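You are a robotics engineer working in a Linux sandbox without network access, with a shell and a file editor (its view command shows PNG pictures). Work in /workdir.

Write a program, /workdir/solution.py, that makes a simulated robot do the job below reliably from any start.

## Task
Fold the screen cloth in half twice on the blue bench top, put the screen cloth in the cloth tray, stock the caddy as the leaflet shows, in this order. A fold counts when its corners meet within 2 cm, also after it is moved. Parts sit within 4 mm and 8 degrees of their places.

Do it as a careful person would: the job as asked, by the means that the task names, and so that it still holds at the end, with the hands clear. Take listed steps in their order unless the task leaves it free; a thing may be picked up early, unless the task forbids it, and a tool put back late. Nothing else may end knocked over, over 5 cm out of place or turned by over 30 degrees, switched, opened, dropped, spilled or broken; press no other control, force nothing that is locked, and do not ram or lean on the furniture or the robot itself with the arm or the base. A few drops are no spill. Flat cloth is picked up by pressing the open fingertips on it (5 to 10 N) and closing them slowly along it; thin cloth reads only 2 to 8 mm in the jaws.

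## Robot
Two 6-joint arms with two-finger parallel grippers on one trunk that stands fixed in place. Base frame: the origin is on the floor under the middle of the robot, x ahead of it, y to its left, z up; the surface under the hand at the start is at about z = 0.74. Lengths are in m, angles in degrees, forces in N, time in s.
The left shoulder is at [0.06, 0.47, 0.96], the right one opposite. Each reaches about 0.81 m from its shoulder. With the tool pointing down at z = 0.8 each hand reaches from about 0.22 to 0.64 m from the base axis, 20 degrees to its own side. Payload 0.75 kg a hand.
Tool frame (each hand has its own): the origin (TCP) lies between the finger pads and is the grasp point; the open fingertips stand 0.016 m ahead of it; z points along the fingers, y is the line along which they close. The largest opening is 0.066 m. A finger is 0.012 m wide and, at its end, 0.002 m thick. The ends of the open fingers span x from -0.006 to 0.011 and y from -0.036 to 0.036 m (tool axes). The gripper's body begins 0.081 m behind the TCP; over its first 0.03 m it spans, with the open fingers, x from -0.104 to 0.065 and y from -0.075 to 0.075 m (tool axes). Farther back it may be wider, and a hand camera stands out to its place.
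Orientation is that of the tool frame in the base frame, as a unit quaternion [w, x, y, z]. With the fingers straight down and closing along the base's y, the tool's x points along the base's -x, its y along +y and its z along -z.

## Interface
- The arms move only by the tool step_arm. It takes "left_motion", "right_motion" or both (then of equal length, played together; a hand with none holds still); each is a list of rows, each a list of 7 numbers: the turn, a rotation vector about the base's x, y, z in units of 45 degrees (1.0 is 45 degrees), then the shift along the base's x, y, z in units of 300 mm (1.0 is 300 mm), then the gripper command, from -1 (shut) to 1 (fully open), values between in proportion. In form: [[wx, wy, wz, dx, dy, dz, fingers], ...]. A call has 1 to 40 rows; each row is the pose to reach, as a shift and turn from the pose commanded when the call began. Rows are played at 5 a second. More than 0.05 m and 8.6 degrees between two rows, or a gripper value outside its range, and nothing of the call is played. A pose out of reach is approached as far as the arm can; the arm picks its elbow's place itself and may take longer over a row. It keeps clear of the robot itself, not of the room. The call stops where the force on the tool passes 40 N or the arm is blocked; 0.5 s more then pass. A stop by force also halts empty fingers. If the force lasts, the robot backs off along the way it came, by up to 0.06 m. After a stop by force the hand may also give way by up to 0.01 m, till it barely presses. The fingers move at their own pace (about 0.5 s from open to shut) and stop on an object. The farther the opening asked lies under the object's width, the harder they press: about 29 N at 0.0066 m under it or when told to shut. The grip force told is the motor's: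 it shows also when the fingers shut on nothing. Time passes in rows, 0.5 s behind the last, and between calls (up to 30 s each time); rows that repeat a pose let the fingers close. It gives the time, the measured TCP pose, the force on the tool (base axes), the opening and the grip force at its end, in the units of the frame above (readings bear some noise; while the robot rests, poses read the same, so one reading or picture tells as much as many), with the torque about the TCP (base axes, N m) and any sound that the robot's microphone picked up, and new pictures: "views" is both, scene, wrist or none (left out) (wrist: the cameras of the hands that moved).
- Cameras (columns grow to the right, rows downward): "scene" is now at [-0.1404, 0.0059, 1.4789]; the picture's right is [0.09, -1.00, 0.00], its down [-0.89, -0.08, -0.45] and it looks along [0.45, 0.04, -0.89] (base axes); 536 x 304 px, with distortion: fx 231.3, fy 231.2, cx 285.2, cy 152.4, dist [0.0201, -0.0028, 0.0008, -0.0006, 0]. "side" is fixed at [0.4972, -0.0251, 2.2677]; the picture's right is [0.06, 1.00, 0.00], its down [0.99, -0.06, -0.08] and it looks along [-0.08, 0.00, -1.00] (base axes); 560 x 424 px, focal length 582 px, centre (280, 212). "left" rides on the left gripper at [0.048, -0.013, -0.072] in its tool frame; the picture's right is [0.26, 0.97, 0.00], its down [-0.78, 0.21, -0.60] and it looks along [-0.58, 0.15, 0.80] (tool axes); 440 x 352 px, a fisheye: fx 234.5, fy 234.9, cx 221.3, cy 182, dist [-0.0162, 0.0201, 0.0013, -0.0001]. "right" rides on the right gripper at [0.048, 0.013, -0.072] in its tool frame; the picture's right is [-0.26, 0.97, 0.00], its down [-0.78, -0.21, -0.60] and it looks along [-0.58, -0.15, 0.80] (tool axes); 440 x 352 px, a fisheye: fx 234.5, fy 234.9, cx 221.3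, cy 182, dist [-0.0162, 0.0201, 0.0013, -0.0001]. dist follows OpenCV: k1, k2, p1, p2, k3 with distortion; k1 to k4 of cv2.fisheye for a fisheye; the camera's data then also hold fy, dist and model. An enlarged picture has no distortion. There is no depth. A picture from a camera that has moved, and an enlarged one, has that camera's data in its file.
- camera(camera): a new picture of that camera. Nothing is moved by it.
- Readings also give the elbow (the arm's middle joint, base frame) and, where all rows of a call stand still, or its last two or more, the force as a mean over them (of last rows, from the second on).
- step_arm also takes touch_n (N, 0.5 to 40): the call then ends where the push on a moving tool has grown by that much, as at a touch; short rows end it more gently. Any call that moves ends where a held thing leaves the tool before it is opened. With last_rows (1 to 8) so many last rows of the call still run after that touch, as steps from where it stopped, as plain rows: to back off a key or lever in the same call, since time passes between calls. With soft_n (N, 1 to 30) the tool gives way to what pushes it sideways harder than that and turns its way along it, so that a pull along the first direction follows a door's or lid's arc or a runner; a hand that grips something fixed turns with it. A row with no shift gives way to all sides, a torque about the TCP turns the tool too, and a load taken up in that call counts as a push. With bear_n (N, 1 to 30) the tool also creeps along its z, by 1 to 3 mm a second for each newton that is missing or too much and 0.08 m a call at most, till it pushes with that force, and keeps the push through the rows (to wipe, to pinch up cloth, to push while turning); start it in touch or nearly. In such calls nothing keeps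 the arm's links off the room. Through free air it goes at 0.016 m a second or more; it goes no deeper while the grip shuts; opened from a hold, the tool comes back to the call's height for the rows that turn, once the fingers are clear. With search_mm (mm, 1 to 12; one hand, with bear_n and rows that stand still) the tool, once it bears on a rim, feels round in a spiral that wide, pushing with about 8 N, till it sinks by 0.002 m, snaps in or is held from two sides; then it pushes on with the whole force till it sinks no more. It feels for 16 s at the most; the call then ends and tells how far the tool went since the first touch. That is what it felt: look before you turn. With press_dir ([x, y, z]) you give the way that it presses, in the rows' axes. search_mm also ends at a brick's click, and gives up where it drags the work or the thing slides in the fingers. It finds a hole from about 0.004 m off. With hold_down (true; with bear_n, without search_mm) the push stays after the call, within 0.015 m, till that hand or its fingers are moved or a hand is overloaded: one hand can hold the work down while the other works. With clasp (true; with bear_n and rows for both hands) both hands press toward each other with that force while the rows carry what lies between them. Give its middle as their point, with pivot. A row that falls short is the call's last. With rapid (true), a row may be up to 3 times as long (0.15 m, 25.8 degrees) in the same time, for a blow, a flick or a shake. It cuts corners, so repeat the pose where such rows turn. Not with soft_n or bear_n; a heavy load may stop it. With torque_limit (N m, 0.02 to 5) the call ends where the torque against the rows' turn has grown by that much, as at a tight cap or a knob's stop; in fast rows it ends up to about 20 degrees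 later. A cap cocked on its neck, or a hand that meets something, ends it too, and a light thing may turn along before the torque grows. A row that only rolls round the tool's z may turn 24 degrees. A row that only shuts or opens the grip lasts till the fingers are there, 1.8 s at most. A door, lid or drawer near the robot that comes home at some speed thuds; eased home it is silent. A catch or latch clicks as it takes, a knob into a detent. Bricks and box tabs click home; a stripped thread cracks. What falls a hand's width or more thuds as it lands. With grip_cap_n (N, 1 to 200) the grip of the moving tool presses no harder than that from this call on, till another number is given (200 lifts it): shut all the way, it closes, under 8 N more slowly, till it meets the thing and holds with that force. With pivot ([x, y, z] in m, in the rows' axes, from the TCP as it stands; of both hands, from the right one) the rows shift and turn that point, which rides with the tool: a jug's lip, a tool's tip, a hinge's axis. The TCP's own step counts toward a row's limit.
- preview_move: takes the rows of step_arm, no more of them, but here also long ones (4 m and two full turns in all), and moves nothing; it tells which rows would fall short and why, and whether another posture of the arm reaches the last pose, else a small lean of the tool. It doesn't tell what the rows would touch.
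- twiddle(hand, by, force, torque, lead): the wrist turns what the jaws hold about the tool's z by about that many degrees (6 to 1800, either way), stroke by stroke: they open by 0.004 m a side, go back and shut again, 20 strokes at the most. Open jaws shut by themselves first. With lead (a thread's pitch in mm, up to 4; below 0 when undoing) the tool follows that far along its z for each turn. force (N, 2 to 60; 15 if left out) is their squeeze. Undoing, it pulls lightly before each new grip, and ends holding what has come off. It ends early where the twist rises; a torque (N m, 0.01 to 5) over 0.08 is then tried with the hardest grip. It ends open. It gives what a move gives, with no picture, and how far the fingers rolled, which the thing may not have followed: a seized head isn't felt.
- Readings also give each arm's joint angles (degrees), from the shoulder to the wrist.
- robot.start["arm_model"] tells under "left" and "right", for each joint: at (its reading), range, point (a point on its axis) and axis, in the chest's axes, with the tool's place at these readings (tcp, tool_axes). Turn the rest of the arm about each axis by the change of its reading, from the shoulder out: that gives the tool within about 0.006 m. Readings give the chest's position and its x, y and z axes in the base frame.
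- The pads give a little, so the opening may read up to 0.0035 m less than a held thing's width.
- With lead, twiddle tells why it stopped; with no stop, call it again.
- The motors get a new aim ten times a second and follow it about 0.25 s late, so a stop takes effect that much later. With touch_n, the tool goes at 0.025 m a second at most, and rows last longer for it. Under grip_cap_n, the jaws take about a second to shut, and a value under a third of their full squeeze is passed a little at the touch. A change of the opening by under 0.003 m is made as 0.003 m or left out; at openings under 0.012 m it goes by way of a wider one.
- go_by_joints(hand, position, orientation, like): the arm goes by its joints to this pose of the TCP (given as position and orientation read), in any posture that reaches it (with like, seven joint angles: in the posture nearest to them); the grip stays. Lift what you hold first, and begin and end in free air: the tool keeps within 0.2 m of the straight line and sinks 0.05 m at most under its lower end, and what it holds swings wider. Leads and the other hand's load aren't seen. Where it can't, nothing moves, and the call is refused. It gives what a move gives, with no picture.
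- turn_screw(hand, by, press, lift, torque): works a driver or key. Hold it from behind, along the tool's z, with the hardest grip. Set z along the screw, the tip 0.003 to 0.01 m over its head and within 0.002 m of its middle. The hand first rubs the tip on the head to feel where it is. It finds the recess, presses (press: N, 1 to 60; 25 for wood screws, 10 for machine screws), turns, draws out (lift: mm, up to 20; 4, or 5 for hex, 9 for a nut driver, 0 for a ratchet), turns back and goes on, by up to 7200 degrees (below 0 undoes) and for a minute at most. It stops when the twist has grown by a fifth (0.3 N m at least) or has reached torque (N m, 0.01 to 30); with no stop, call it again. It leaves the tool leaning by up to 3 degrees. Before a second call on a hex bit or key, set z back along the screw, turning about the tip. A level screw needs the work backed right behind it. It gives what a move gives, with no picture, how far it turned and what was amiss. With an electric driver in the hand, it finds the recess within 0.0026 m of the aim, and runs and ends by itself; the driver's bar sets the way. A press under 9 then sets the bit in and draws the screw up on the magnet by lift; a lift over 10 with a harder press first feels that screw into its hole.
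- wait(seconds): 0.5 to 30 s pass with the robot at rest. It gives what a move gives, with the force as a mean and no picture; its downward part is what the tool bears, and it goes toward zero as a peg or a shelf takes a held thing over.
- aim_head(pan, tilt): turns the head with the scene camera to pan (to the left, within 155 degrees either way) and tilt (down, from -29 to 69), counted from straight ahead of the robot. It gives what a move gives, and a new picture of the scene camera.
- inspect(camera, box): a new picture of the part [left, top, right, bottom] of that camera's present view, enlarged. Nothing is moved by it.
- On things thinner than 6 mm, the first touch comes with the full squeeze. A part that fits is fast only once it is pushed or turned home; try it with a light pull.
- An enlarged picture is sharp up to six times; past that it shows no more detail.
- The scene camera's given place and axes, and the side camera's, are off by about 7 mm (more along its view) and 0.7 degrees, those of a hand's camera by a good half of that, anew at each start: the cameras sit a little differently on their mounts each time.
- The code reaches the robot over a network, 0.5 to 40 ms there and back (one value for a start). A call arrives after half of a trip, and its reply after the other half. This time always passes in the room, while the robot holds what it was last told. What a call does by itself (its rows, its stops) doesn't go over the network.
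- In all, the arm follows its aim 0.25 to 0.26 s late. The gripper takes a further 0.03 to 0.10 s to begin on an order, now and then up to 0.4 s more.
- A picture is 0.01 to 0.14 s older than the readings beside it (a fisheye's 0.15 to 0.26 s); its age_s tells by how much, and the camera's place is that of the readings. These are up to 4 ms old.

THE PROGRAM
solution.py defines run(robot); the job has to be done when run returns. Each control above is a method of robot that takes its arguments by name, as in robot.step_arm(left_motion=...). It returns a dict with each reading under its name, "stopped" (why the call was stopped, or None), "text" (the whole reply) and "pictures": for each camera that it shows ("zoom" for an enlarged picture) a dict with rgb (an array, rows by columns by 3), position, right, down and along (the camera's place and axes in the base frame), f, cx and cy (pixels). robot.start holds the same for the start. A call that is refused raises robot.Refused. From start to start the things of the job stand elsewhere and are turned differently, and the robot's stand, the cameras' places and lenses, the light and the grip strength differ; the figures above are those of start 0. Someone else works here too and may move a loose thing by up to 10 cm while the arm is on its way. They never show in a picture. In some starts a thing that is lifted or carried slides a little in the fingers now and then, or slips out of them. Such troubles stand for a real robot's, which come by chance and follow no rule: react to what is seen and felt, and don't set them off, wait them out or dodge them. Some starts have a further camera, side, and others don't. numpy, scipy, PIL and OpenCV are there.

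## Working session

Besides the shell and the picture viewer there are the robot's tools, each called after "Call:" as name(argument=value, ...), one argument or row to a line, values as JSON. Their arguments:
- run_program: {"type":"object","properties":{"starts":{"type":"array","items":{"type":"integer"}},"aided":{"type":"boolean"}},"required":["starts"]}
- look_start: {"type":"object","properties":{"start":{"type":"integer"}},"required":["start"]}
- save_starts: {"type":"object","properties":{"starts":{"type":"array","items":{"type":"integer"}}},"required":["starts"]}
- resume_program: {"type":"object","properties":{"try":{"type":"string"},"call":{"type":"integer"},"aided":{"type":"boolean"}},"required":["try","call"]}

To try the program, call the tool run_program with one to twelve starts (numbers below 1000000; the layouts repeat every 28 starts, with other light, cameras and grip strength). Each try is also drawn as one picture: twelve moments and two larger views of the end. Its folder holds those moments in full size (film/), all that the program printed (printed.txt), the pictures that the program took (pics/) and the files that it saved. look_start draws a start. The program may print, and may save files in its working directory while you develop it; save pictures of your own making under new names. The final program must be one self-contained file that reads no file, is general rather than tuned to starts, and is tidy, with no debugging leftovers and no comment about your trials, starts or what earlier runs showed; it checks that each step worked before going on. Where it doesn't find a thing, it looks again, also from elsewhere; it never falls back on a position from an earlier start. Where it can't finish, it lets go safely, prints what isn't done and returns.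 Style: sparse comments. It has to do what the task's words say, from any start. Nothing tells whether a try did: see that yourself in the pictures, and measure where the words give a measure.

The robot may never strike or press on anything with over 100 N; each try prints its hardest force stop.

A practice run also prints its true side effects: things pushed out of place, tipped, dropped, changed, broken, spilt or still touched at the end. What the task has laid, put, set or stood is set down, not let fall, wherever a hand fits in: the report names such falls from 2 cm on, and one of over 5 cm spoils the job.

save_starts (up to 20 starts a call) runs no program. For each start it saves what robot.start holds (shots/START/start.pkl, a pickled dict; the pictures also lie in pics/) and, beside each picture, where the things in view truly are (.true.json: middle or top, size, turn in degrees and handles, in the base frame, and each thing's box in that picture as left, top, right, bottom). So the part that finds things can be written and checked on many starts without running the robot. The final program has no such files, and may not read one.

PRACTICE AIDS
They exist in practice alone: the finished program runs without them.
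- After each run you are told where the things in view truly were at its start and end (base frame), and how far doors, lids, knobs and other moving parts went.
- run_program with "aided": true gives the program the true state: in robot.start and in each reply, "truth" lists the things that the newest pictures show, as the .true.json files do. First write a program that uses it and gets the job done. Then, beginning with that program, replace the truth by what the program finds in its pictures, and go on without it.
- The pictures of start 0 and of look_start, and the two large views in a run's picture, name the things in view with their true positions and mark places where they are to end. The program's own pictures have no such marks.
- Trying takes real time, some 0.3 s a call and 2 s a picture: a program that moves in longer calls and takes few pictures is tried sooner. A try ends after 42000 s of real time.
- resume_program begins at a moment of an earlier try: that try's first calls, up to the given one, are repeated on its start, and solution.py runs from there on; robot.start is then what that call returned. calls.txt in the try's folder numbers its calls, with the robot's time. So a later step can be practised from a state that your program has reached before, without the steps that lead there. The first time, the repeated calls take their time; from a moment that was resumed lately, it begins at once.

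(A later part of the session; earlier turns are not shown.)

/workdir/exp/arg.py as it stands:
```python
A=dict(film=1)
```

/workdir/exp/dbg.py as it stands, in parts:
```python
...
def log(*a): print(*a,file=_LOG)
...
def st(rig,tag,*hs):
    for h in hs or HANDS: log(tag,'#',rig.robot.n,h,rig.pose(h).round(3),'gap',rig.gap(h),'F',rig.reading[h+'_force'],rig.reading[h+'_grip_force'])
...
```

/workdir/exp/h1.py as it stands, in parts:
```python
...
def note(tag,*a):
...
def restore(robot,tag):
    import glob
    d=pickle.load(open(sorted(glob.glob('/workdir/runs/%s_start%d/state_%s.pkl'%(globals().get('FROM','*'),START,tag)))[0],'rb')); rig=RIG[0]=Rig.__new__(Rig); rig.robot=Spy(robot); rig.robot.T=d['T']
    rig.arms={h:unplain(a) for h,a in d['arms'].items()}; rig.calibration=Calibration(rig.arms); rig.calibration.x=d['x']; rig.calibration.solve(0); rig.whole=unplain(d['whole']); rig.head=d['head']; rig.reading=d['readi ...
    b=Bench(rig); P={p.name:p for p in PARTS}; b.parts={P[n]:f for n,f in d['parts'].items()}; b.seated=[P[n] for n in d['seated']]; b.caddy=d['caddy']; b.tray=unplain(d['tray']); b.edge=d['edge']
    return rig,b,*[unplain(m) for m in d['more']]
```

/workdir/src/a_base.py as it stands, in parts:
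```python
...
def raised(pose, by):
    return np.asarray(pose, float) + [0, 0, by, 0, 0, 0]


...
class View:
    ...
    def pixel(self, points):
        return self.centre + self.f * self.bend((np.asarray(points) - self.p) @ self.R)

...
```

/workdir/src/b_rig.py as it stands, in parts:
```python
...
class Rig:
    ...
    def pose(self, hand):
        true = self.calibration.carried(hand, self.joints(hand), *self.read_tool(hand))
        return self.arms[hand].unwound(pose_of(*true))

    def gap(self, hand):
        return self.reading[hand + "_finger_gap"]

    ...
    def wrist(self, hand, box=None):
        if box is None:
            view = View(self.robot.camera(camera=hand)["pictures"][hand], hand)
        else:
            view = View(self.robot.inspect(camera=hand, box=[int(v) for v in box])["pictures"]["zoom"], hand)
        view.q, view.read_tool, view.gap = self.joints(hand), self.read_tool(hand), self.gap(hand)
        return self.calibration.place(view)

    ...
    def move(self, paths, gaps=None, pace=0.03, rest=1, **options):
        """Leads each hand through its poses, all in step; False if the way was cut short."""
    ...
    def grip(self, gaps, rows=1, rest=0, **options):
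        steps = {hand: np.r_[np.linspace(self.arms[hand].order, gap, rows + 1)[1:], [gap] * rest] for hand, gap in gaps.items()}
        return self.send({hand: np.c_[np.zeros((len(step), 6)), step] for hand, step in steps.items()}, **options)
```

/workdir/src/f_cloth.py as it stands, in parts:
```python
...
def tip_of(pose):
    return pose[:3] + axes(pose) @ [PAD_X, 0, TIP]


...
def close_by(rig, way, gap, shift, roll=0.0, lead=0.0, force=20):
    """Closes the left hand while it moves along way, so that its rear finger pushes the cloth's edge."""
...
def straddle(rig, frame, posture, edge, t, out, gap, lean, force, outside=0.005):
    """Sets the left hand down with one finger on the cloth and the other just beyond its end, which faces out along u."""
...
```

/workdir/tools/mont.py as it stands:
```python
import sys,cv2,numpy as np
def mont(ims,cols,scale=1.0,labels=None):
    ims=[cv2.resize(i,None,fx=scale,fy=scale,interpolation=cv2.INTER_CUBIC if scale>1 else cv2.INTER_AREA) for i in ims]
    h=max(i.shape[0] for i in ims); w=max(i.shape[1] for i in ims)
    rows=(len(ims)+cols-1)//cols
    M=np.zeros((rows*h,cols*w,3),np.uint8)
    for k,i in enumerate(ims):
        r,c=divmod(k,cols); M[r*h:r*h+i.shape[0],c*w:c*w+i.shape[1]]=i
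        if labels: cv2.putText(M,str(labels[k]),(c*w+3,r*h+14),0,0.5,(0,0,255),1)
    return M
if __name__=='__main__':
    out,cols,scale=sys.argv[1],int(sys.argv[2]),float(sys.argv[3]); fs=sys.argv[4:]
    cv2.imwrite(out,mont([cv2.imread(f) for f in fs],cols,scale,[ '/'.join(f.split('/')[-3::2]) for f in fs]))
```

```bash
cd /workdir && cat exp/h1.py exp/dbg.py exp/e52.py exp/e51.py tools/mk.sh tools/arg2.sh tools/ru.sh; ls runs/085_start198
```

```text
RIG=[None]; KEEP={}; NK=[0]
def keep(tag,v,**k):
    cv2.imwrite('s_%s.png'%tag,v.rgb[...,::-1].astype(np.uint8)); d=dict(v.__dict__); d['rgb']=v.rgb.astype(np.uint8); d['likeness']={}
    pickle.dump(dict(view=d,truth=dict(RIG[0].robot.T),**k),open('k_%s.pkl'%tag,'wb'))
_w=Rig.wrist; _z=Rig.zoom
def _wr(self,h,box=None):
    v=_w(self,h,box); keep('%03d%s'%(self.robot.n,h[0]),v); return v
def _zo(self,p):
    v=_z(self,p); keep('%03dz'%self.robot.n,v); return v
Rig.wrist=_wr; Rig.zoom=_zo
mm=lambda a:' '.join('(%s)'%' '.join('%.0f'%(1000*v) for v in r) for r in a)
SC=[None]
def world(rig):
    """truth -> calibrated frame, by the spread cloth"""
    v,T=SC[0]; C=corners_in(rig,v); C=np.array([C[norm(C-t).argmin()] for t in T]); ang,sh=rigid_fit(T,C)
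    return lambda xy: spun(np.array(xy)[...,:2],ang)+sh
_sc=see_cloth
def see_cloth(rig):
    v=_sc(rig)
    if rig.robot.T['screen cloth']['lies_open']>0.95 or SC[0] is None: SC[0]=v,tc(rig)[:,:2]
    return v
def fmt(a): return ' '.join('%.1f'%x if isinstance(x,float) else str(np.round(x,1)) if isinstance(x,np.ndarray) else str(x) for x in a)
def true_off(rig,p):
    t=rig.robot.T[p.name]; C=rig.robot.T['cleaning caddy']; return 'true %s z%.0f t%d'%(((t['centre'][:2]-spun(p.hole,C['yaw'])-C['centre'][:2])*1000).round(1),(t['foot_top_z'][0]-CADDY_TOP)*1000,t['tilt'])
def note(tag,*a):
    rig=RIG[0]; T=rig.robot.T; n='#%d'%rig.robot.n
    if tag=='tray': t=a[0].tray; log('N tray',n,t and ((t.origin-world(rig)(T['cloth tray inside']['top']))*1000).round(),a[0].edge)
    elif tag=='parts':
        to=world(rig); log('N parts',n,'caddy %.2f'%a[1],((a[0].caddy[:2]-to(T['cleaning caddy']['centre']))*1000).round(),' '.join('%.2f/%.0f'%(e,1000*norm(xy[:2]-to(T[p.name]['centre']))) for p,(xy,e) in a[2].items()))
    elif tag=='cloth':
        f=a[0]; rig.zoom(around(f.xy(0.0),0.2)); t=T['screen cloth']; Q=tc(rig)[[3,0,1,2]]; L=np.c_[f.local(world(rig)(Q)),Q[:,2]-0.741]
        ex=[(np.array([np.nan if y is None else y for y in x])*1000) if isinstance(x,(list,np.ndarray)) else x for x in a[2:]]
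        if a[1] in('f1','take','far'): txt=mm([L[1]-L[0],L[2]-L[3]])+' c3,c2 '+mm(L[[0,3],:2])
        else: txt=mm(L[1:]-L[0])+' max %.0f top %.0f c3 '%(1000*norm(Q[:,None]-Q).max(),t['top_z']*1000-740)+mm(L[:1])
        log('C',a[1],n,txt,fmt(ex))
    elif tag=='hang':
        f=a[0]; rig.zoom(around(f.xy(0.0),0.2)); Q=tc(rig)[[3,0,1,2]]; log('N hang',n,mm(np.c_[f.local(world(rig)(Q)),Q[:,2]-0.741]))
    elif tag=='save': save(*a)
    elif tag=='look': rig.wrist(a[0])
    elif tag=='FAILED': log('FAILED',n,*a)
    elif a and isinstance(a[0],Part): log('P',tag,n,fmt([('%.2f'%x if isinstance(x,float) else x) for x in a[1:]]),true_off(rig,a[0]) if tag in('over','left','trouble','slid','held') else '')
    else: log('N',tag,n,fmt(a))
_run=run
BN=[None]; _bi=Bench.__init__
def _binit(self,rig): _bi(self,rig); BN[0]=self
Bench.__init__=_binit
_ri=Rig.__init__
def _init(self,robot): _ri(self,robot); RIG[0]=self
Rig.__init__=_init
def run(robot):
    _run(Spy(robot)); rig=RIG[0]; rig.aim_head(0,50); rig.zoom(area((0.2,-0.6),(0.7,0.6))); T=rig.robot.T; Q=tc(rig); tr=T['cloth tray inside']['top']
    log('R cloth max %.0f xy %.0f off %s'%(1000*norm(Q[:,None]-Q).max(),1000*norm((Q[:,None]-Q)[...,:2]).max(),mm([np.array(T['screen cloth']['centre'])-tr])),'| parts',*['ok' if norm(T[p.name]['centre'][:2]-spun(p.hole,T['cleaning caddy']['yaw'])-T['cleaning caddy']['centre'][:2])<0.004 and T[p.name]['tilt']<8 and abs(T[p.name]['foot_top_z'][0]-0.745)<0.003 else true_off(rig,p) for p in PARTS])
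def plain(o):
    if isinstance(o,Part): return ('Part',o.name)
    if isinstance(o,(View,Frame,Arm)): return (type(o).__name__,{k:({} if k=='likeness' else v) for k,v in o.__dict__.items()})
    return ('raw',o)
def unplain(o):
    if o[0]=='Part': return [p for p in PARTS if p.name==o[1]][0]
    if o[0]=='raw': return o[1]
    x=globals()[o[0]].__new__(globals()[o[0]]); x.__dict__.update(o[1]); return x
def save(tag,b,*more):
    rig=RIG[0]; b=b or BN[0]; rig.grip({'left':rig.arms['left'].order}); log('SAVE',tag,rig.robot.n)
    pickle.dump(dict(x=rig.calibration.x,arms={h:plain(a) for h,a in rig.arms.items()},whole=plain(rig.whole),head=rig.head,reading={k:v for k,v in rig.reading.items() if k!='pictures'},T=rig.robot.T,sc=(plain(SC[0][0]),SC[0][1]),
      parts={p.name:f for p,f in b.parts.items()},seated=[p.name for p in b.seated],caddy=b.caddy,tray=plain(b.tray),edge=b.edge,more=[plain(m) for m in more]),open('state_%s.pkl'%tag,'wb'))
def restore(robot,tag):
    import glob
    d=pickle.load(open(sorted(glob.glob('/workdir/runs/%s_start%d/state_%s.pkl'%(globals().get('FROM','*'),START,tag)))[0],'rb')); rig=RIG[0]=Rig.__new__(Rig); rig.robot=Spy(robot); rig.robot.T=d['T']
    rig.arms={h:unplain(a) for h,a in d['arms'].items()}; rig.calibration=Calibration(rig.arms); rig.calibration.x=d['x']; rig.calibration.solve(0); rig.whole=unplain(d['whole']); rig.head=d['head']; rig.reading=d['reading']; SC[0]=unplain(d['sc'][0]),d['sc'][1]
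    b=Bench(rig); P={p.name:p for p in PARTS}; b.parts={P[n]:f for n,f in d['parts'].items()}; b.seated=[P[n] for n in d['seated']]; b.caddy=d['caddy']; b.tray=unplain(d['tray']); b.edge=d['edge']
    return rig,b,*[unplain(m) for m in d['more']]
import os,time,pickle
np.set_printoptions(precision=4,suppress=True,linewidth=200)
_LOG=open('log.txt','w',buffering=1)
def log(*a): print(*a,file=_LOG)
START=int(os.getcwd().split('start')[-1].split('_')[0]); K=START//28
class Spy:
    def __init__(s,rb): s.rb=rb; s.start=rb.start; s.Refused=rb.Refused; s.T={t['name']:t for t in rb.start.get('truth',[])}; s.T0=dict(s.T); s.n=0
    def __getattr__(s,n):
        def f(**k):
            r=getattr(s.rb,n)(**k); s.n+=1
            for t in r.get('truth',[]) or []:
                o=s.T.get(t['name']); key='centre' if 'centre' in t else 'top'
                if o and key in t and t['name']!='screen cloth' and abs(o[key][2]-t[key][2])<0.002 and abs(t[key][2]-s.T0.get(t['name'],o)[key][2])<0.002 and np.hypot(*(np.array(o[key])-t[key])[:2])>0.008: log('MOVED call',s.n,t['name'],o[key],t[key])
                if o and t['name']=='screen cloth' and min(o['lies_open'],t['lies_open'])>0.95 and np.hypot(*(np.array(o[key])-t[key])[:2])>0.008: log('MOVED call',s.n,t['name'],o[key],t[key])
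                s.T[t['name']]=t
            if r.get('stopped'): log('STOP call',s.n,r['stopped'])
            elif n=='step_arm' and any(w in r['text'] for w in('short','reach','could not','limit')): log('SHORT call',s.n,[l[max(0,max(l.find(w) for w in('short','reach','limit'))-100):][:200] for l in r['text'].split('\n') if any(w in l for w in('short','reach','could not','limit'))][0][-200:])
            return r
        return f
def st(rig,tag,*hs):
    for h in hs or HANDS: log(tag,'#',rig.robot.n,h,rig.pose(h).round(3),'gap',rig.gap(h),'F',rig.reading[h+'_force'],rig.reading[h+'_grip_force'])
def tc(rig): return np.array(rig.robot.T['screen cloth']['own_corners'])

FROM='084'
def tips(rig,tag):
    v=rig.wrist('left'); p=v.pixel(tip_of(rig.pose('left'))); h=75
    z=rig.wrist('left',[p[0]-h*1.25,p[1]-h*1.1,p[0]+h*1.25,p[1]+h*.9]); cv2.imwrite('t_%s.png'%tag,z.rgb[...,::-1].astype(np.uint8))
def run(robot):
    rig,bench,frame,corner=restore(robot,'strip'); gap=A.get('gap',0.044)
    straddle(rig, frame, open_corner, corner[0], corner[1] - A.get('inset',0.024), -1, gap, A.get('lean',2.2), A.get('force',7),A.get('outside',0.005))
    st(rig,'down','left'); shift=gap/2-A.get('back',0.003)
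    if A.get('film'):
        for k in range(1,9):
            rig.push({'left':[[0,0,0,*at(frame.u*shift/8,0),gap*(1-k/8)]]*2},grip_cap_n=20); tips(rig,k); st(rig,'k','left')
    else: close_by(rig, frame.u, gap, shift,A.get('ramp',0),A.get('lead',0),A.get('cap',20)); tips(rig,'c')
    g0=rig.gap('left'); st(rig,'closed','left')
    if g0>0.008: rig.grip({'left':0.0},rest=3,grip_cap_n=200); log('harder',rig.gap('left'),rig.reading['left_grip_force'])
    rig.move({'left':raised(rig.pose('left'),0.035)},pace=0.008); tips(rig,'l')
    note('cloth',frame,'take',g0*1000,rig.gap('left')*1000)
_dc=do_cloth
def do_cloth(rig,bench,undone):
    try: _dc(rig,bench,undone)
    except Failed as e: note("FAILED",e)
    undone[:]=['x']; raise Failed('end')
#!/bin/sh
cd /workdir; cat src/[a-g]_*.py exp/dbg.py exp/h1.py "$@" > solution.py; python3 tools/lint.py
#!/bin/sh
cd /workdir; echo "A=dict($2)" > exp/arg.py; tools/mk.sh exp/arg.py exp/$1.py
#!/bin/sh
for d in /workdir/runs/$1_*; do echo ${d##*start}; grep -E "^($2) " $d/log.txt | sed "s/'//g; s/  */ /g; s/, / /g; s/: /=/g; s/np.float64//g; s/\.\([] ]\)/\1/g" | cut -c1-${3:-170}; done
calls.txt
film
film.png
k_006l.pkl
k_008l.pkl
k_009l.pkl
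k_011l.pkl
k_012l.pkl
k_014l.pkl
k_015l.pkl
k_017l.pkl
k_018l.pkl
k_020l.pkl
k_021l.pkl
k_023l.pkl
k_024l.pkl
k_026l.pkl
k_027l.pkl
k_029l.pkl
k_030l.pkl
k_032l.pkl
k_033l.pkl
k_034z.pkl
log.txt
pics
printed.txt
s_006l.png
s_008l.png
s_009l.png
s_011l.png
s_012l.png
s_014l.png
s_015l.png
s_017l.png
s_018l.png
s_020l.png
s_021l.png
s_023l.png
s_024l.png
s_026l.png
s_027l.png
s_029l.png
s_030l.png
s_032l.png
s_033l.png
s_034z.png
solution.py
t_1.png
t_2.png
t_3.png
t_4.png
t_5.png
t_6.png
t_7.png
t_8.png
t_l.png
```

```bash
cd /workdir && python3 tools/mont.py v/a.png 3 0.9 runs/085_start198/t_{1,2,3,4,5,6,7,8,l}.png
```

```text
(no output)
```

View /workdir/v/a.png

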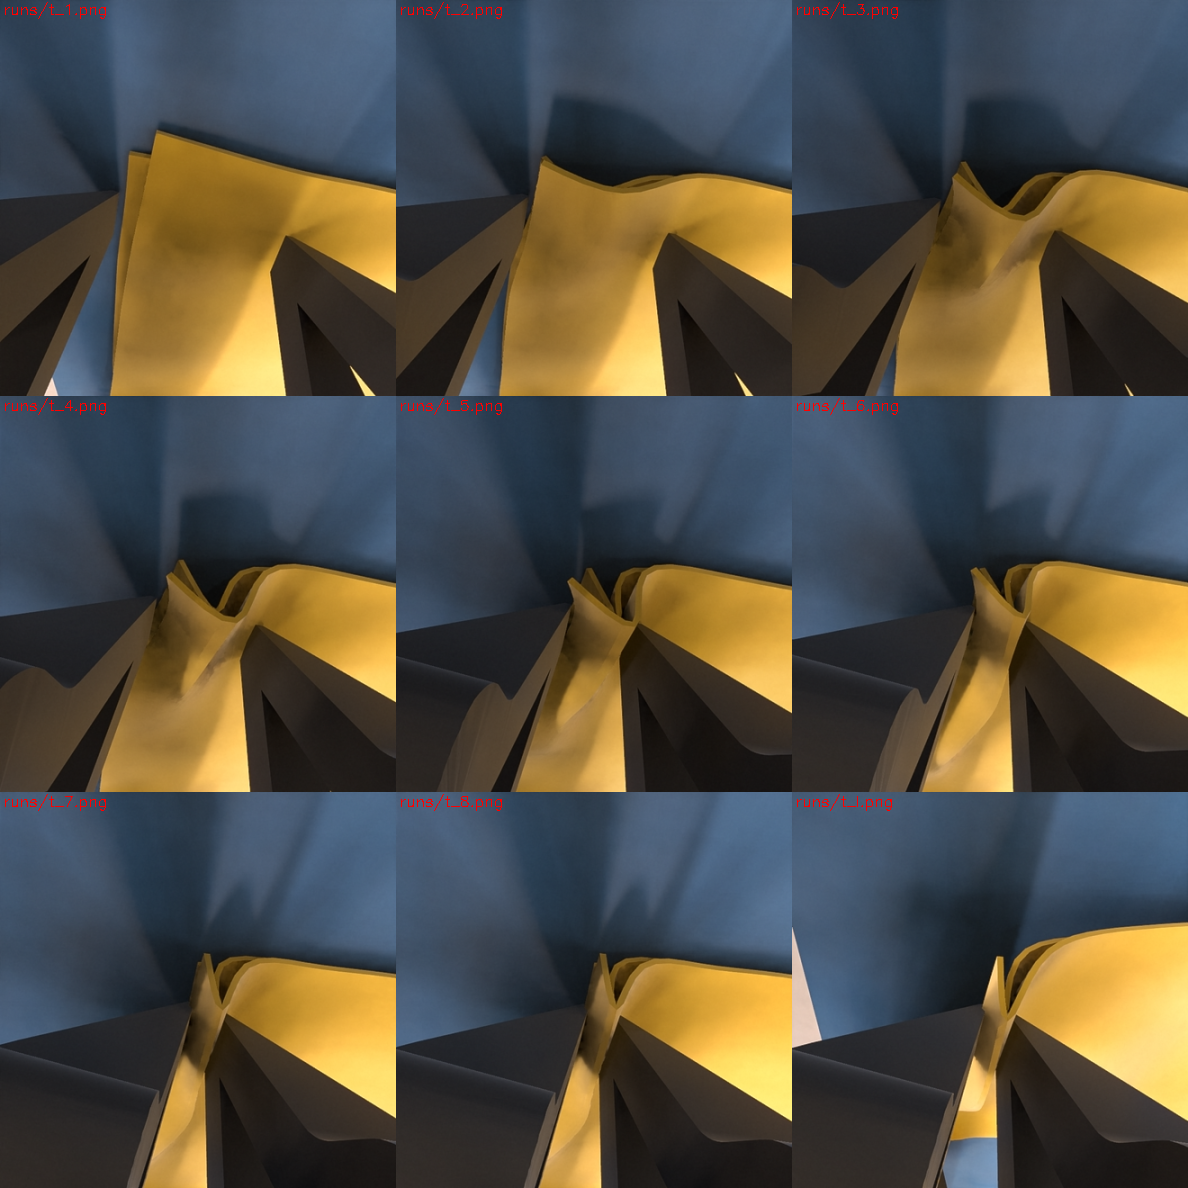

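Call:
resume_program(
  try="084_start200",
  call=76,
  aided=true,
)

```text
start 200: the program ran to its end; ended at 158 s after 36 calls; force stops 0; side effects: cs cloth is still touched; picture: runs/086_start200/film.png
truly, at the start (base frame, m): screen cloth middle [0.408, 0.162, 0.741], its own corners [[0.249, 0.301, 0.741], [0.268, 0.004, 0.741], [0.566, 0.028, 0.742], [0.545, 0.316, 0.741]], 100% lying open; blue bench top top [0.535, 0.125, 0.74], turned -90.0 degrees; cloth tray inside top [0.385, 0.46, 0.744], turned -90.0 degrees; cleaning caddy middle [0.465, -0.237, 0.754], turned -92.0 degrees; solvent bottle middle [0.212, -0.112, 0.793], turned -21.0 degrees; screen spray middle [0.48, -0.032, 0.794], turned -90.0 degrees; finger cot tube middle [0.293, -0.414, 0.775], turned 147.0 degrees; air blower middle [0.338, -0.203, 0.794], turned -84.0 degrees; swab tube middle [0.289, -0.329, 0.783], turned 60.0 degrees; lens brush middle [0.314, -0.14, 0.78], turned -93.0 degrees; inspection torch middle [0.256, -0.038, 0.782], turned 156.0 degrees; sticker tub middle [0.225, -0.371, 0.769], turned -43.0 degrees; leaflet middle [0.702, -0.089, 0.873], turned -78.0 degrees; cloth tray middle [0.385, 0.46, 0.752], turned -90.0 degrees
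truly, at the end (base frame, m): screen cloth middle [0.424, 0.112, 0.748], its own corners [[0.52, 0.243, 0.742], [0.292, 0.109, 0.797], [0.294, 0.111, 0.781], [0.523, 0.236, 0.741]], 48% lying open; blue bench top top [0.535, 0.125, 0.74], turned -90.0 degrees; cloth tray inside top [0.385, 0.46, 0.744], turned -90.0 degrees; cleaning caddy middle [0.465, -0.237, 0.754], turned -92.0 degrees; solvent bottle middle [0.212, -0.112, 0.793], turned -21.0 degrees; screen spray middle [0.553, -0.42, 0.794], turned -130.0 degrees; finger cot tube middle [0.293, -0.414, 0.775], turned 147.0 degrees; air blower middle [0.338, -0.203, 0.794], turned -84.0 degrees; swab tube middle [0.289, -0.329, 0.783], turned 60.0 degrees; lens brush middle [0.314, -0.14, 0.78], turned -93.0 degrees; inspection torch middle [0.256, -0.038, 0.782], turned 156.0 degrees; sticker tub middle [0.225, -0.371, 0.769], turned -43.0 degrees; leaflet middle [0.702, -0.089, 0.873], turned -78.0 degrees; cloth tray middle [0.385, 0.46, 0.752], turned -90.0 degrees
```

Call:
resume_program(
  try="084_start207",
  call=61,
  aided=true,
)

```text
start 207: the program ran to its end; ended at 126 s after 35 calls; force stops 0; side effects: cs cloth is still touched; picture: runs/087_start207/film.png
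truly, at the start (base frame, m): screen cloth middle [0.395, 0.195, 0.741], its own corners [[0.235, 0.333, 0.741], [0.256, 0.036, 0.741], [0.554, 0.062, 0.742], [0.531, 0.35, 0.741]], 100% lying open; blue bench top top [0.535, 0.175, 0.74], turned -90.0 degrees; cloth tray inside top [0.385, 0.51, 0.744], turned -90.0 degrees; cleaning caddy middle [0.422, -0.049, 0.754], turned -177.0 degrees; solvent bottle middle [0.464, -0.297, 0.793], turned -41.0 degrees; screen spray middle [0.249, -0.109, 0.794], turned -102.0 degrees; finger cot tube middle [0.285, -0.393, 0.775], turned -169.0 degrees; air blower middle [0.25, -0.183, 0.794], turned -151.0 degrees; swab tube middle [0.261, -0.28, 0.783], turned -174.0 degrees; lens brush middle [0.224, -0.006, 0.78], turned 94.0 degrees; inspection torch middle [0.389, -0.315, 0.782], turned -103.0 degrees; sticker tub middle [0.361, -0.199, 0.769], turned 160.0 degrees; cloth tray middle [0.385, 0.51, 0.752], turned -90.0 degrees
truly, at the end (base frame, m): screen cloth middle [0.414, 0.128, 0.747], its own corners [[0.549, 0.219, 0.742], [0.286, 0.175, 0.783], [0.287, 0.175, 0.775], [0.55, 0.211, 0.741]], 48% lying open; blue bench top top [0.535, 0.175, 0.74], turned -90.0 degrees; cloth tray inside top [0.385, 0.51, 0.744], turned -90.0 degrees; cleaning caddy middle [0.422, -0.049, 0.754], turned -177.0 degrees; solvent bottle middle [0.464, -0.297, 0.793], turned -41.0 degrees; screen spray middle [0.249, -0.109, 0.794], turned -102.0 degrees; finger cot tube middle [0.285, -0.393, 0.775], turned -169.0 degrees; air blower middle [0.25, -0.183, 0.794], turned -151.0 degrees; swab tube middle [0.261, -0.28, 0.783], turned -174.0 degrees; lens brush middle [0.224, -0.006, 0.78], turned 94.0 degrees; inspection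 torch middle [0.389, -0.315, 0.782], turned -103.0 degrees; sticker tub middle [0.361, -0.199, 0.769], turned 160.0 degrees; cloth tray middle [0.385, 0.51, 0.752], turned -90.0 degrees; leaflet middle [0.702, -0.072, 0.873], turned -94.0 degrees
```

```bash
cd /workdir && for r in 086_start200 087_start207; do cat runs/$r/log.txt | cut -c1-150; done; python3 tools/mont.py v/a.png 6 0.6 runs/086_start200/t_{1,2,3,5,8,l}.png runs/087_start207/t_{1,2,3,5,8,l}.png
```

```text
N land #7 [-5.8  4.4] None 3.4 2.5
down # 7 left [  0.287   0.091   0.759 -65.292  22.055   2.518] gap 0.0443 F [-4.6, 9.4, 11.2] 0.1
k # 10 left [  0.289   0.092   0.76  -65.506  22.188   2.798] gap 0.0386 F [-3.6, 5.2, 12.3] 0.4
k # 13 left [  0.29    0.093   0.759 -65.205  22.165   2.506] gap 0.0324 F [-4.6, 7.1, 10.9] 0.1
k # 16 left [  0.292   0.093   0.76  -65.246  22.083   2.069] gap 0.0265 F [-6.9, 9.8, 11.8] 0.1
k # 19 left [  0.294   0.094   0.76  -65.748  21.987   2.564] gap 0.0205 F [-6.5, 7.0, 10.6] 0.1
k # 22 left [  0.296   0.095   0.76  -65.395  22.044   2.338] gap 0.0138 F [-5.6, 7.5, 8.9] 0.1
STOP call 23 stopped in row 2 (left hand): the held thing left the tool; the commanded pose is now the measured one
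k # 25 left [  0.298   0.095   0.76  -65.63   22.229   2.268] gap 0.0086 F [-2.2, 0.6, 1.7] 25.7
k # 28 left [  0.298   0.095   0.761 -65.767  22.365   2.018] gap 0.0092 F [-2.7, 0.6, 0.7] 18.1
k # 31 left [  0.3     0.096   0.761 -65.767  22.371   1.98 ] gap 0.0092 F [-4.6, 2.2, 1.9] 17.9
closed # 31 left [  0.3     0.096   0.761 -65.767  22.371   1.98 ] gap 0.0092 F [-4.6, 2.2, 1.9] 17.9
harder 0.0076 32.9
C take #35 (0 8 1) (-3 -1 16) c3,c2 (138 70) (-122 54) 9.2 7.3
N land #6 [-6.   4.1] None 3.0 2.6
down # 6 left [  0.275   0.159   0.759 -83.961  22.371   2.636] gap 0.0445 F [-2.6, 6.5, 13.2] 0.1
k # 9 left [  0.275   0.159   0.759 -83.791  21.912   2.664] gap 0.0382 F [-8.5, 7.9, 12.7] 0.1
k # 12 left [  0.278   0.159   0.759 -83.77   22.115   2.498] gap 0.033 F [-8.5, 6.6, 11.4] 0.1
k # 15 left [  0.281   0.159   0.759 -83.816  22.471   2.683] gap 0.0282 F [-7.3, 5.1, 11.6] 0.0
k # 18 left [  0.284   0.159   0.759 -83.574  22.577   2.718] gap 0.0207 F [-4.7, 4.7, 12.6] 0.0
k # 21 left [  0.286   0.159   0.759 -83.509  22.422   2.363] gap 0.0169 F [-8.4, 5.7, 14.1] 0.1
k # 24 left [  0.288   0.159   0.759 -83.622  22.501   2.467] gap 0.0115 F [-6.7, 5.5, 13.9] 2.3
k # 27 left [  0.289   0.16    0.759 -84.272  22.223   2.833] gap 0.0097 F [-9.2, 5.8, 12.4] 15.3
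k # 30 left [  0.29    0.16    0.759 -84.305  22.17    2.589] gap 0.0097 F [-11.8, 7.0, 12.3] 15.5
closed # 30 left [  0.29    0.16    0.759 -84.305  22.17    2.589] gap 0.0097 F [-11.8, 7.0, 12.3] 15.5
harder 0.0085 28.0
C take #34 (0 8 1) (-1 0 8) c3,c2 (142 60) (-123 61) 9.7 8.1
```

View /workdir/v/a.png

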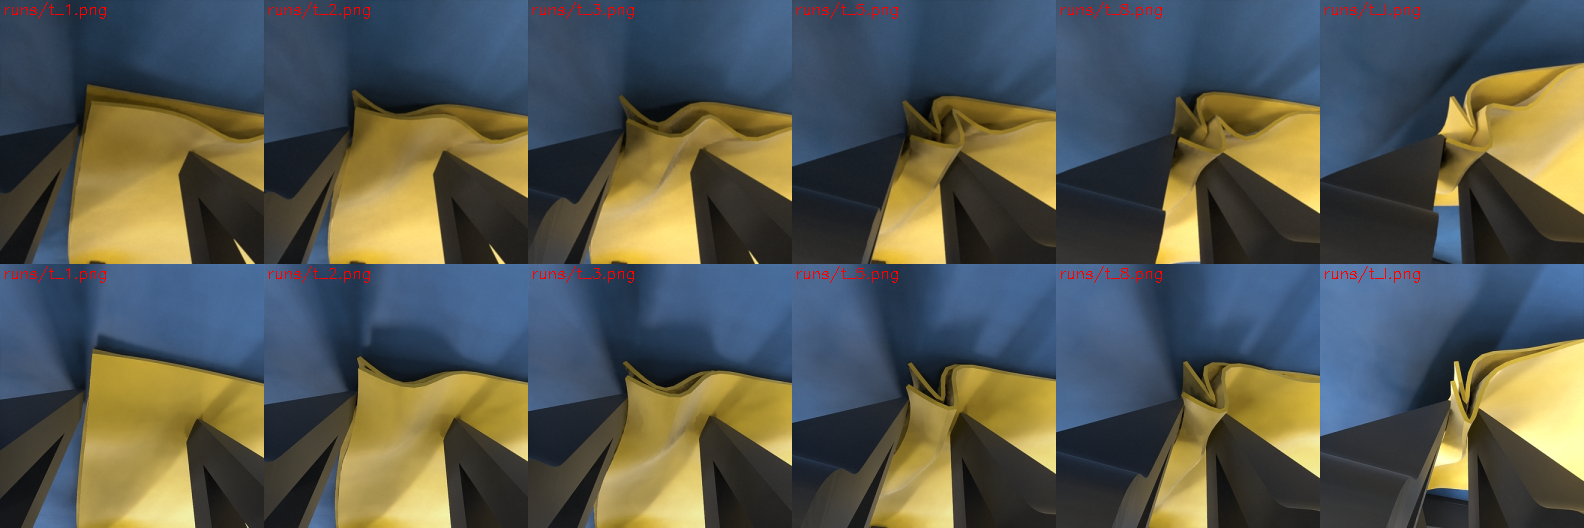

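```bash
cd /workdir && cat > exp/e52.py <<'E'
FROM='084'
RUN=int(os.getcwd().split('/')[-1].split('_')[0])
if 'v' in A: A=dict(A,**A['v'][((RUN-A['base'])//A.get('n',3))%len(A['v'])]); log('VAR',{k:v for k,v in A.items() if k not in('v','base','n')})
def tips(rig,tag):
    v=rig.wrist('left'); p=v.pixel(tip_of(rig.pose('left'))); h=75
    z=rig.wrist('left',[p[0]-h*1.25,p[1]-h*1.1,p[0]+h*1.25,p[1]+h*.9]); cv2.imwrite('t_%s.png'%tag,z.rgb[...,::-1].astype(np.uint8))
def run(robot):
    rig,bench,frame,corner=restore(robot,'strip'); gap=A.get('gap',0.044)
    straddle(rig, frame, open_corner, corner[0], corner[1] - A.get('inset',0.024), -1, gap, A.get('lean',2.2), A.get('force',7),A.get('outside',0.005))
    st(rig,'down','left'); shift=gap/2-A.get('back',0.003); tips(rig,'d')
    close_by(rig, frame.u, gap, shift,A.get('ramp',0),A.get('lead',0),A.get('cap',20)); tips(rig,'c')
    g0=rig.gap('left'); st(rig,'closed','left')
    if g0>0.008: rig.grip({'left':0.0},rest=3,grip_cap_n=200); log('harder',rig.gap('left'),rig.reading['left_grip_force'])
    rig.move({'left':raised(rig.pose('left'),0.035)},pace=0.008); tips(rig,'l')
    note('cloth',frame,'take',g0*1000,rig.gap('left')*1000)
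E
tools/arg2.sh e52 "base=88,n=3,v=[dict(lean=2.8,force=6),dict(gap=0.040,lean=2.8,force=6)]"
```

```text
(no output)
```

Call:
resume_program(
  try="084_start198",
  call=59,
  aided=true,
)

```text
start 198: the program ran to its end; ended at 114 s after 14 calls; force stops 0; side effects: cs cloth is still touched; picture: runs/088_start198/film.png
truly, at the start (base frame, m): screen cloth middle [0.481, -0.008, 0.741], its own corners [[0.313, 0.12, 0.741], [0.352, -0.175, 0.741], [0.647, -0.131, 0.742], [0.608, 0.154, 0.741]], 100% lying open; blue bench top top [0.585, -0.025, 0.74], turned -90.0 degrees; cloth tray inside top [0.435, 0.31, 0.744], turned -90.0 degrees; cleaning caddy middle [0.577, -0.279, 0.754], turned -90.0 degrees; solvent bottle middle [0.414, -0.362, 0.793], turned -158.0 degrees; screen spray middle [0.302, -0.28, 0.794], turned 130.0 degrees; finger cot tube middle [0.563, -0.492, 0.775], turned -1.0 degrees; air blower middle [0.291, -0.413, 0.794], turned 99.0 degrees; swab tube middle [0.467, -0.485, 0.783], turned -121.0 degrees; lens brush middle [0.428, -0.276, 0.78], turned -69.0 degrees; inspection torch middle [0.362, -0.579, 0.782], turned 43.0 degrees; sticker tub middle [0.374, -0.207, 0.769], turned -63.0 degrees; cloth tray middle [0.435, 0.31, 0.752], turned -90.0 degrees
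truly, at the end (base frame, m): screen cloth middle [0.402, 0.083, 0.748], its own corners [[0.548, 0.154, 0.741], [0.291, 0.151, 0.784], [0.293, 0.146, 0.777], [0.548, 0.145, 0.741]], 46% lying open; blue bench top top [0.585, -0.025, 0.74], turned -90.0 degrees; cloth tray inside top [0.435, 0.31, 0.744], turned -90.0 degrees; cleaning caddy middle [0.577, -0.279, 0.754], turned -90.0 degrees; solvent bottle middle [0.414, -0.362, 0.793], turned -158.0 degrees; screen spray middle [0.302, -0.28, 0.794], turned 130.0 degrees; finger cot tube middle [0.563, -0.492, 0.775], turned -1.0 degrees; air blower middle [0.291, -0.413, 0.794], turned 99.0 degrees; swab tube middle [0.467, -0.485, 0.783], turned -121.0 degrees; lens brush middle [0.428, -0.276, 0.78], turned -69.0 degrees; inspection torch middle [0.362, -0.579, 0.782], turned 43.0 degrees; sticker tub middle [0.374, -0.207, 0.769], turned -63.0 degrees; cloth tray middle [0.435, 0.31, 0.752], turned -90.0 degrees
```

Call:
resume_program(
  try="084_start200",
  call=76,
  aided=true,
)

```text
start 200: the program ran to its end; ended at 151 s after 15 calls; force stops 0; side effects: cs cloth is still touched; picture: runs/089_start200/film.png
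truly, at the start (base frame, m): screen cloth middle [0.408, 0.162, 0.741], its own corners [[0.249, 0.301, 0.741], [0.268, 0.004, 0.741], [0.566, 0.028, 0.742], [0.545, 0.316, 0.741]], 100% lying open; blue bench top top [0.535, 0.125, 0.74], turned -90.0 degrees; cloth tray inside top [0.385, 0.46, 0.744], turned -90.0 degrees; cleaning caddy middle [0.465, -0.237, 0.754], turned -92.0 degrees; solvent bottle middle [0.212, -0.112, 0.793], turned -21.0 degrees; screen spray middle [0.48, -0.032, 0.794], turned -90.0 degrees; finger cot tube middle [0.293, -0.414, 0.775], turned 147.0 degrees; air blower middle [0.338, -0.203, 0.794], turned -84.0 degrees; swab tube middle [0.289, -0.329, 0.783], turned 60.0 degrees; lens brush middle [0.314, -0.14, 0.78], turned -93.0 degrees; inspection torch middle [0.256, -0.038, 0.782], turned 156.0 degrees; sticker tub middle [0.225, -0.371, 0.769], turned -43.0 degrees; leaflet middle [0.702, -0.089, 0.873], turned -78.0 degrees; cloth tray middle [0.385, 0.46, 0.752], turned -90.0 degrees
truly, at the end (base frame, m): screen cloth middle [0.423, 0.112, 0.747], its own corners [[0.52, 0.243, 0.742], [0.287, 0.114, 0.787], [0.289, 0.115, 0.775], [0.523, 0.236, 0.741]], 48% lying open; blue bench top top [0.535, 0.125, 0.74], turned -90.0 degrees; cloth tray inside top [0.385, 0.46, 0.744], turned -90.0 degrees; cleaning caddy middle [0.465, -0.237, 0.754], turned -92.0 degrees; solvent bottle middle [0.212, -0.112, 0.793], turned -21.0 degrees; screen spray middle [0.553, -0.42, 0.794], turned -130.0 degrees; finger cot tube middle [0.293, -0.414, 0.775], turned 147.0 degrees; air blower middle [0.338, -0.203, 0.794], turned -84.0 degrees; swab tube middle [0.289, -0.329, 0.783], turned 60.0 degrees; lens brush middle [0.314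, -0.14, 0.78], turned -93.0 degrees; inspection torch middle [0.256, -0.038, 0.782], turned 156.0 degrees; sticker tub middle [0.225, -0.371, 0.769], turned -43.0 degrees; leaflet middle [0.702, -0.089, 0.873], turned -78.0 degrees; cloth tray middle [0.385, 0.46, 0.752], turned -90.0 degrees
```

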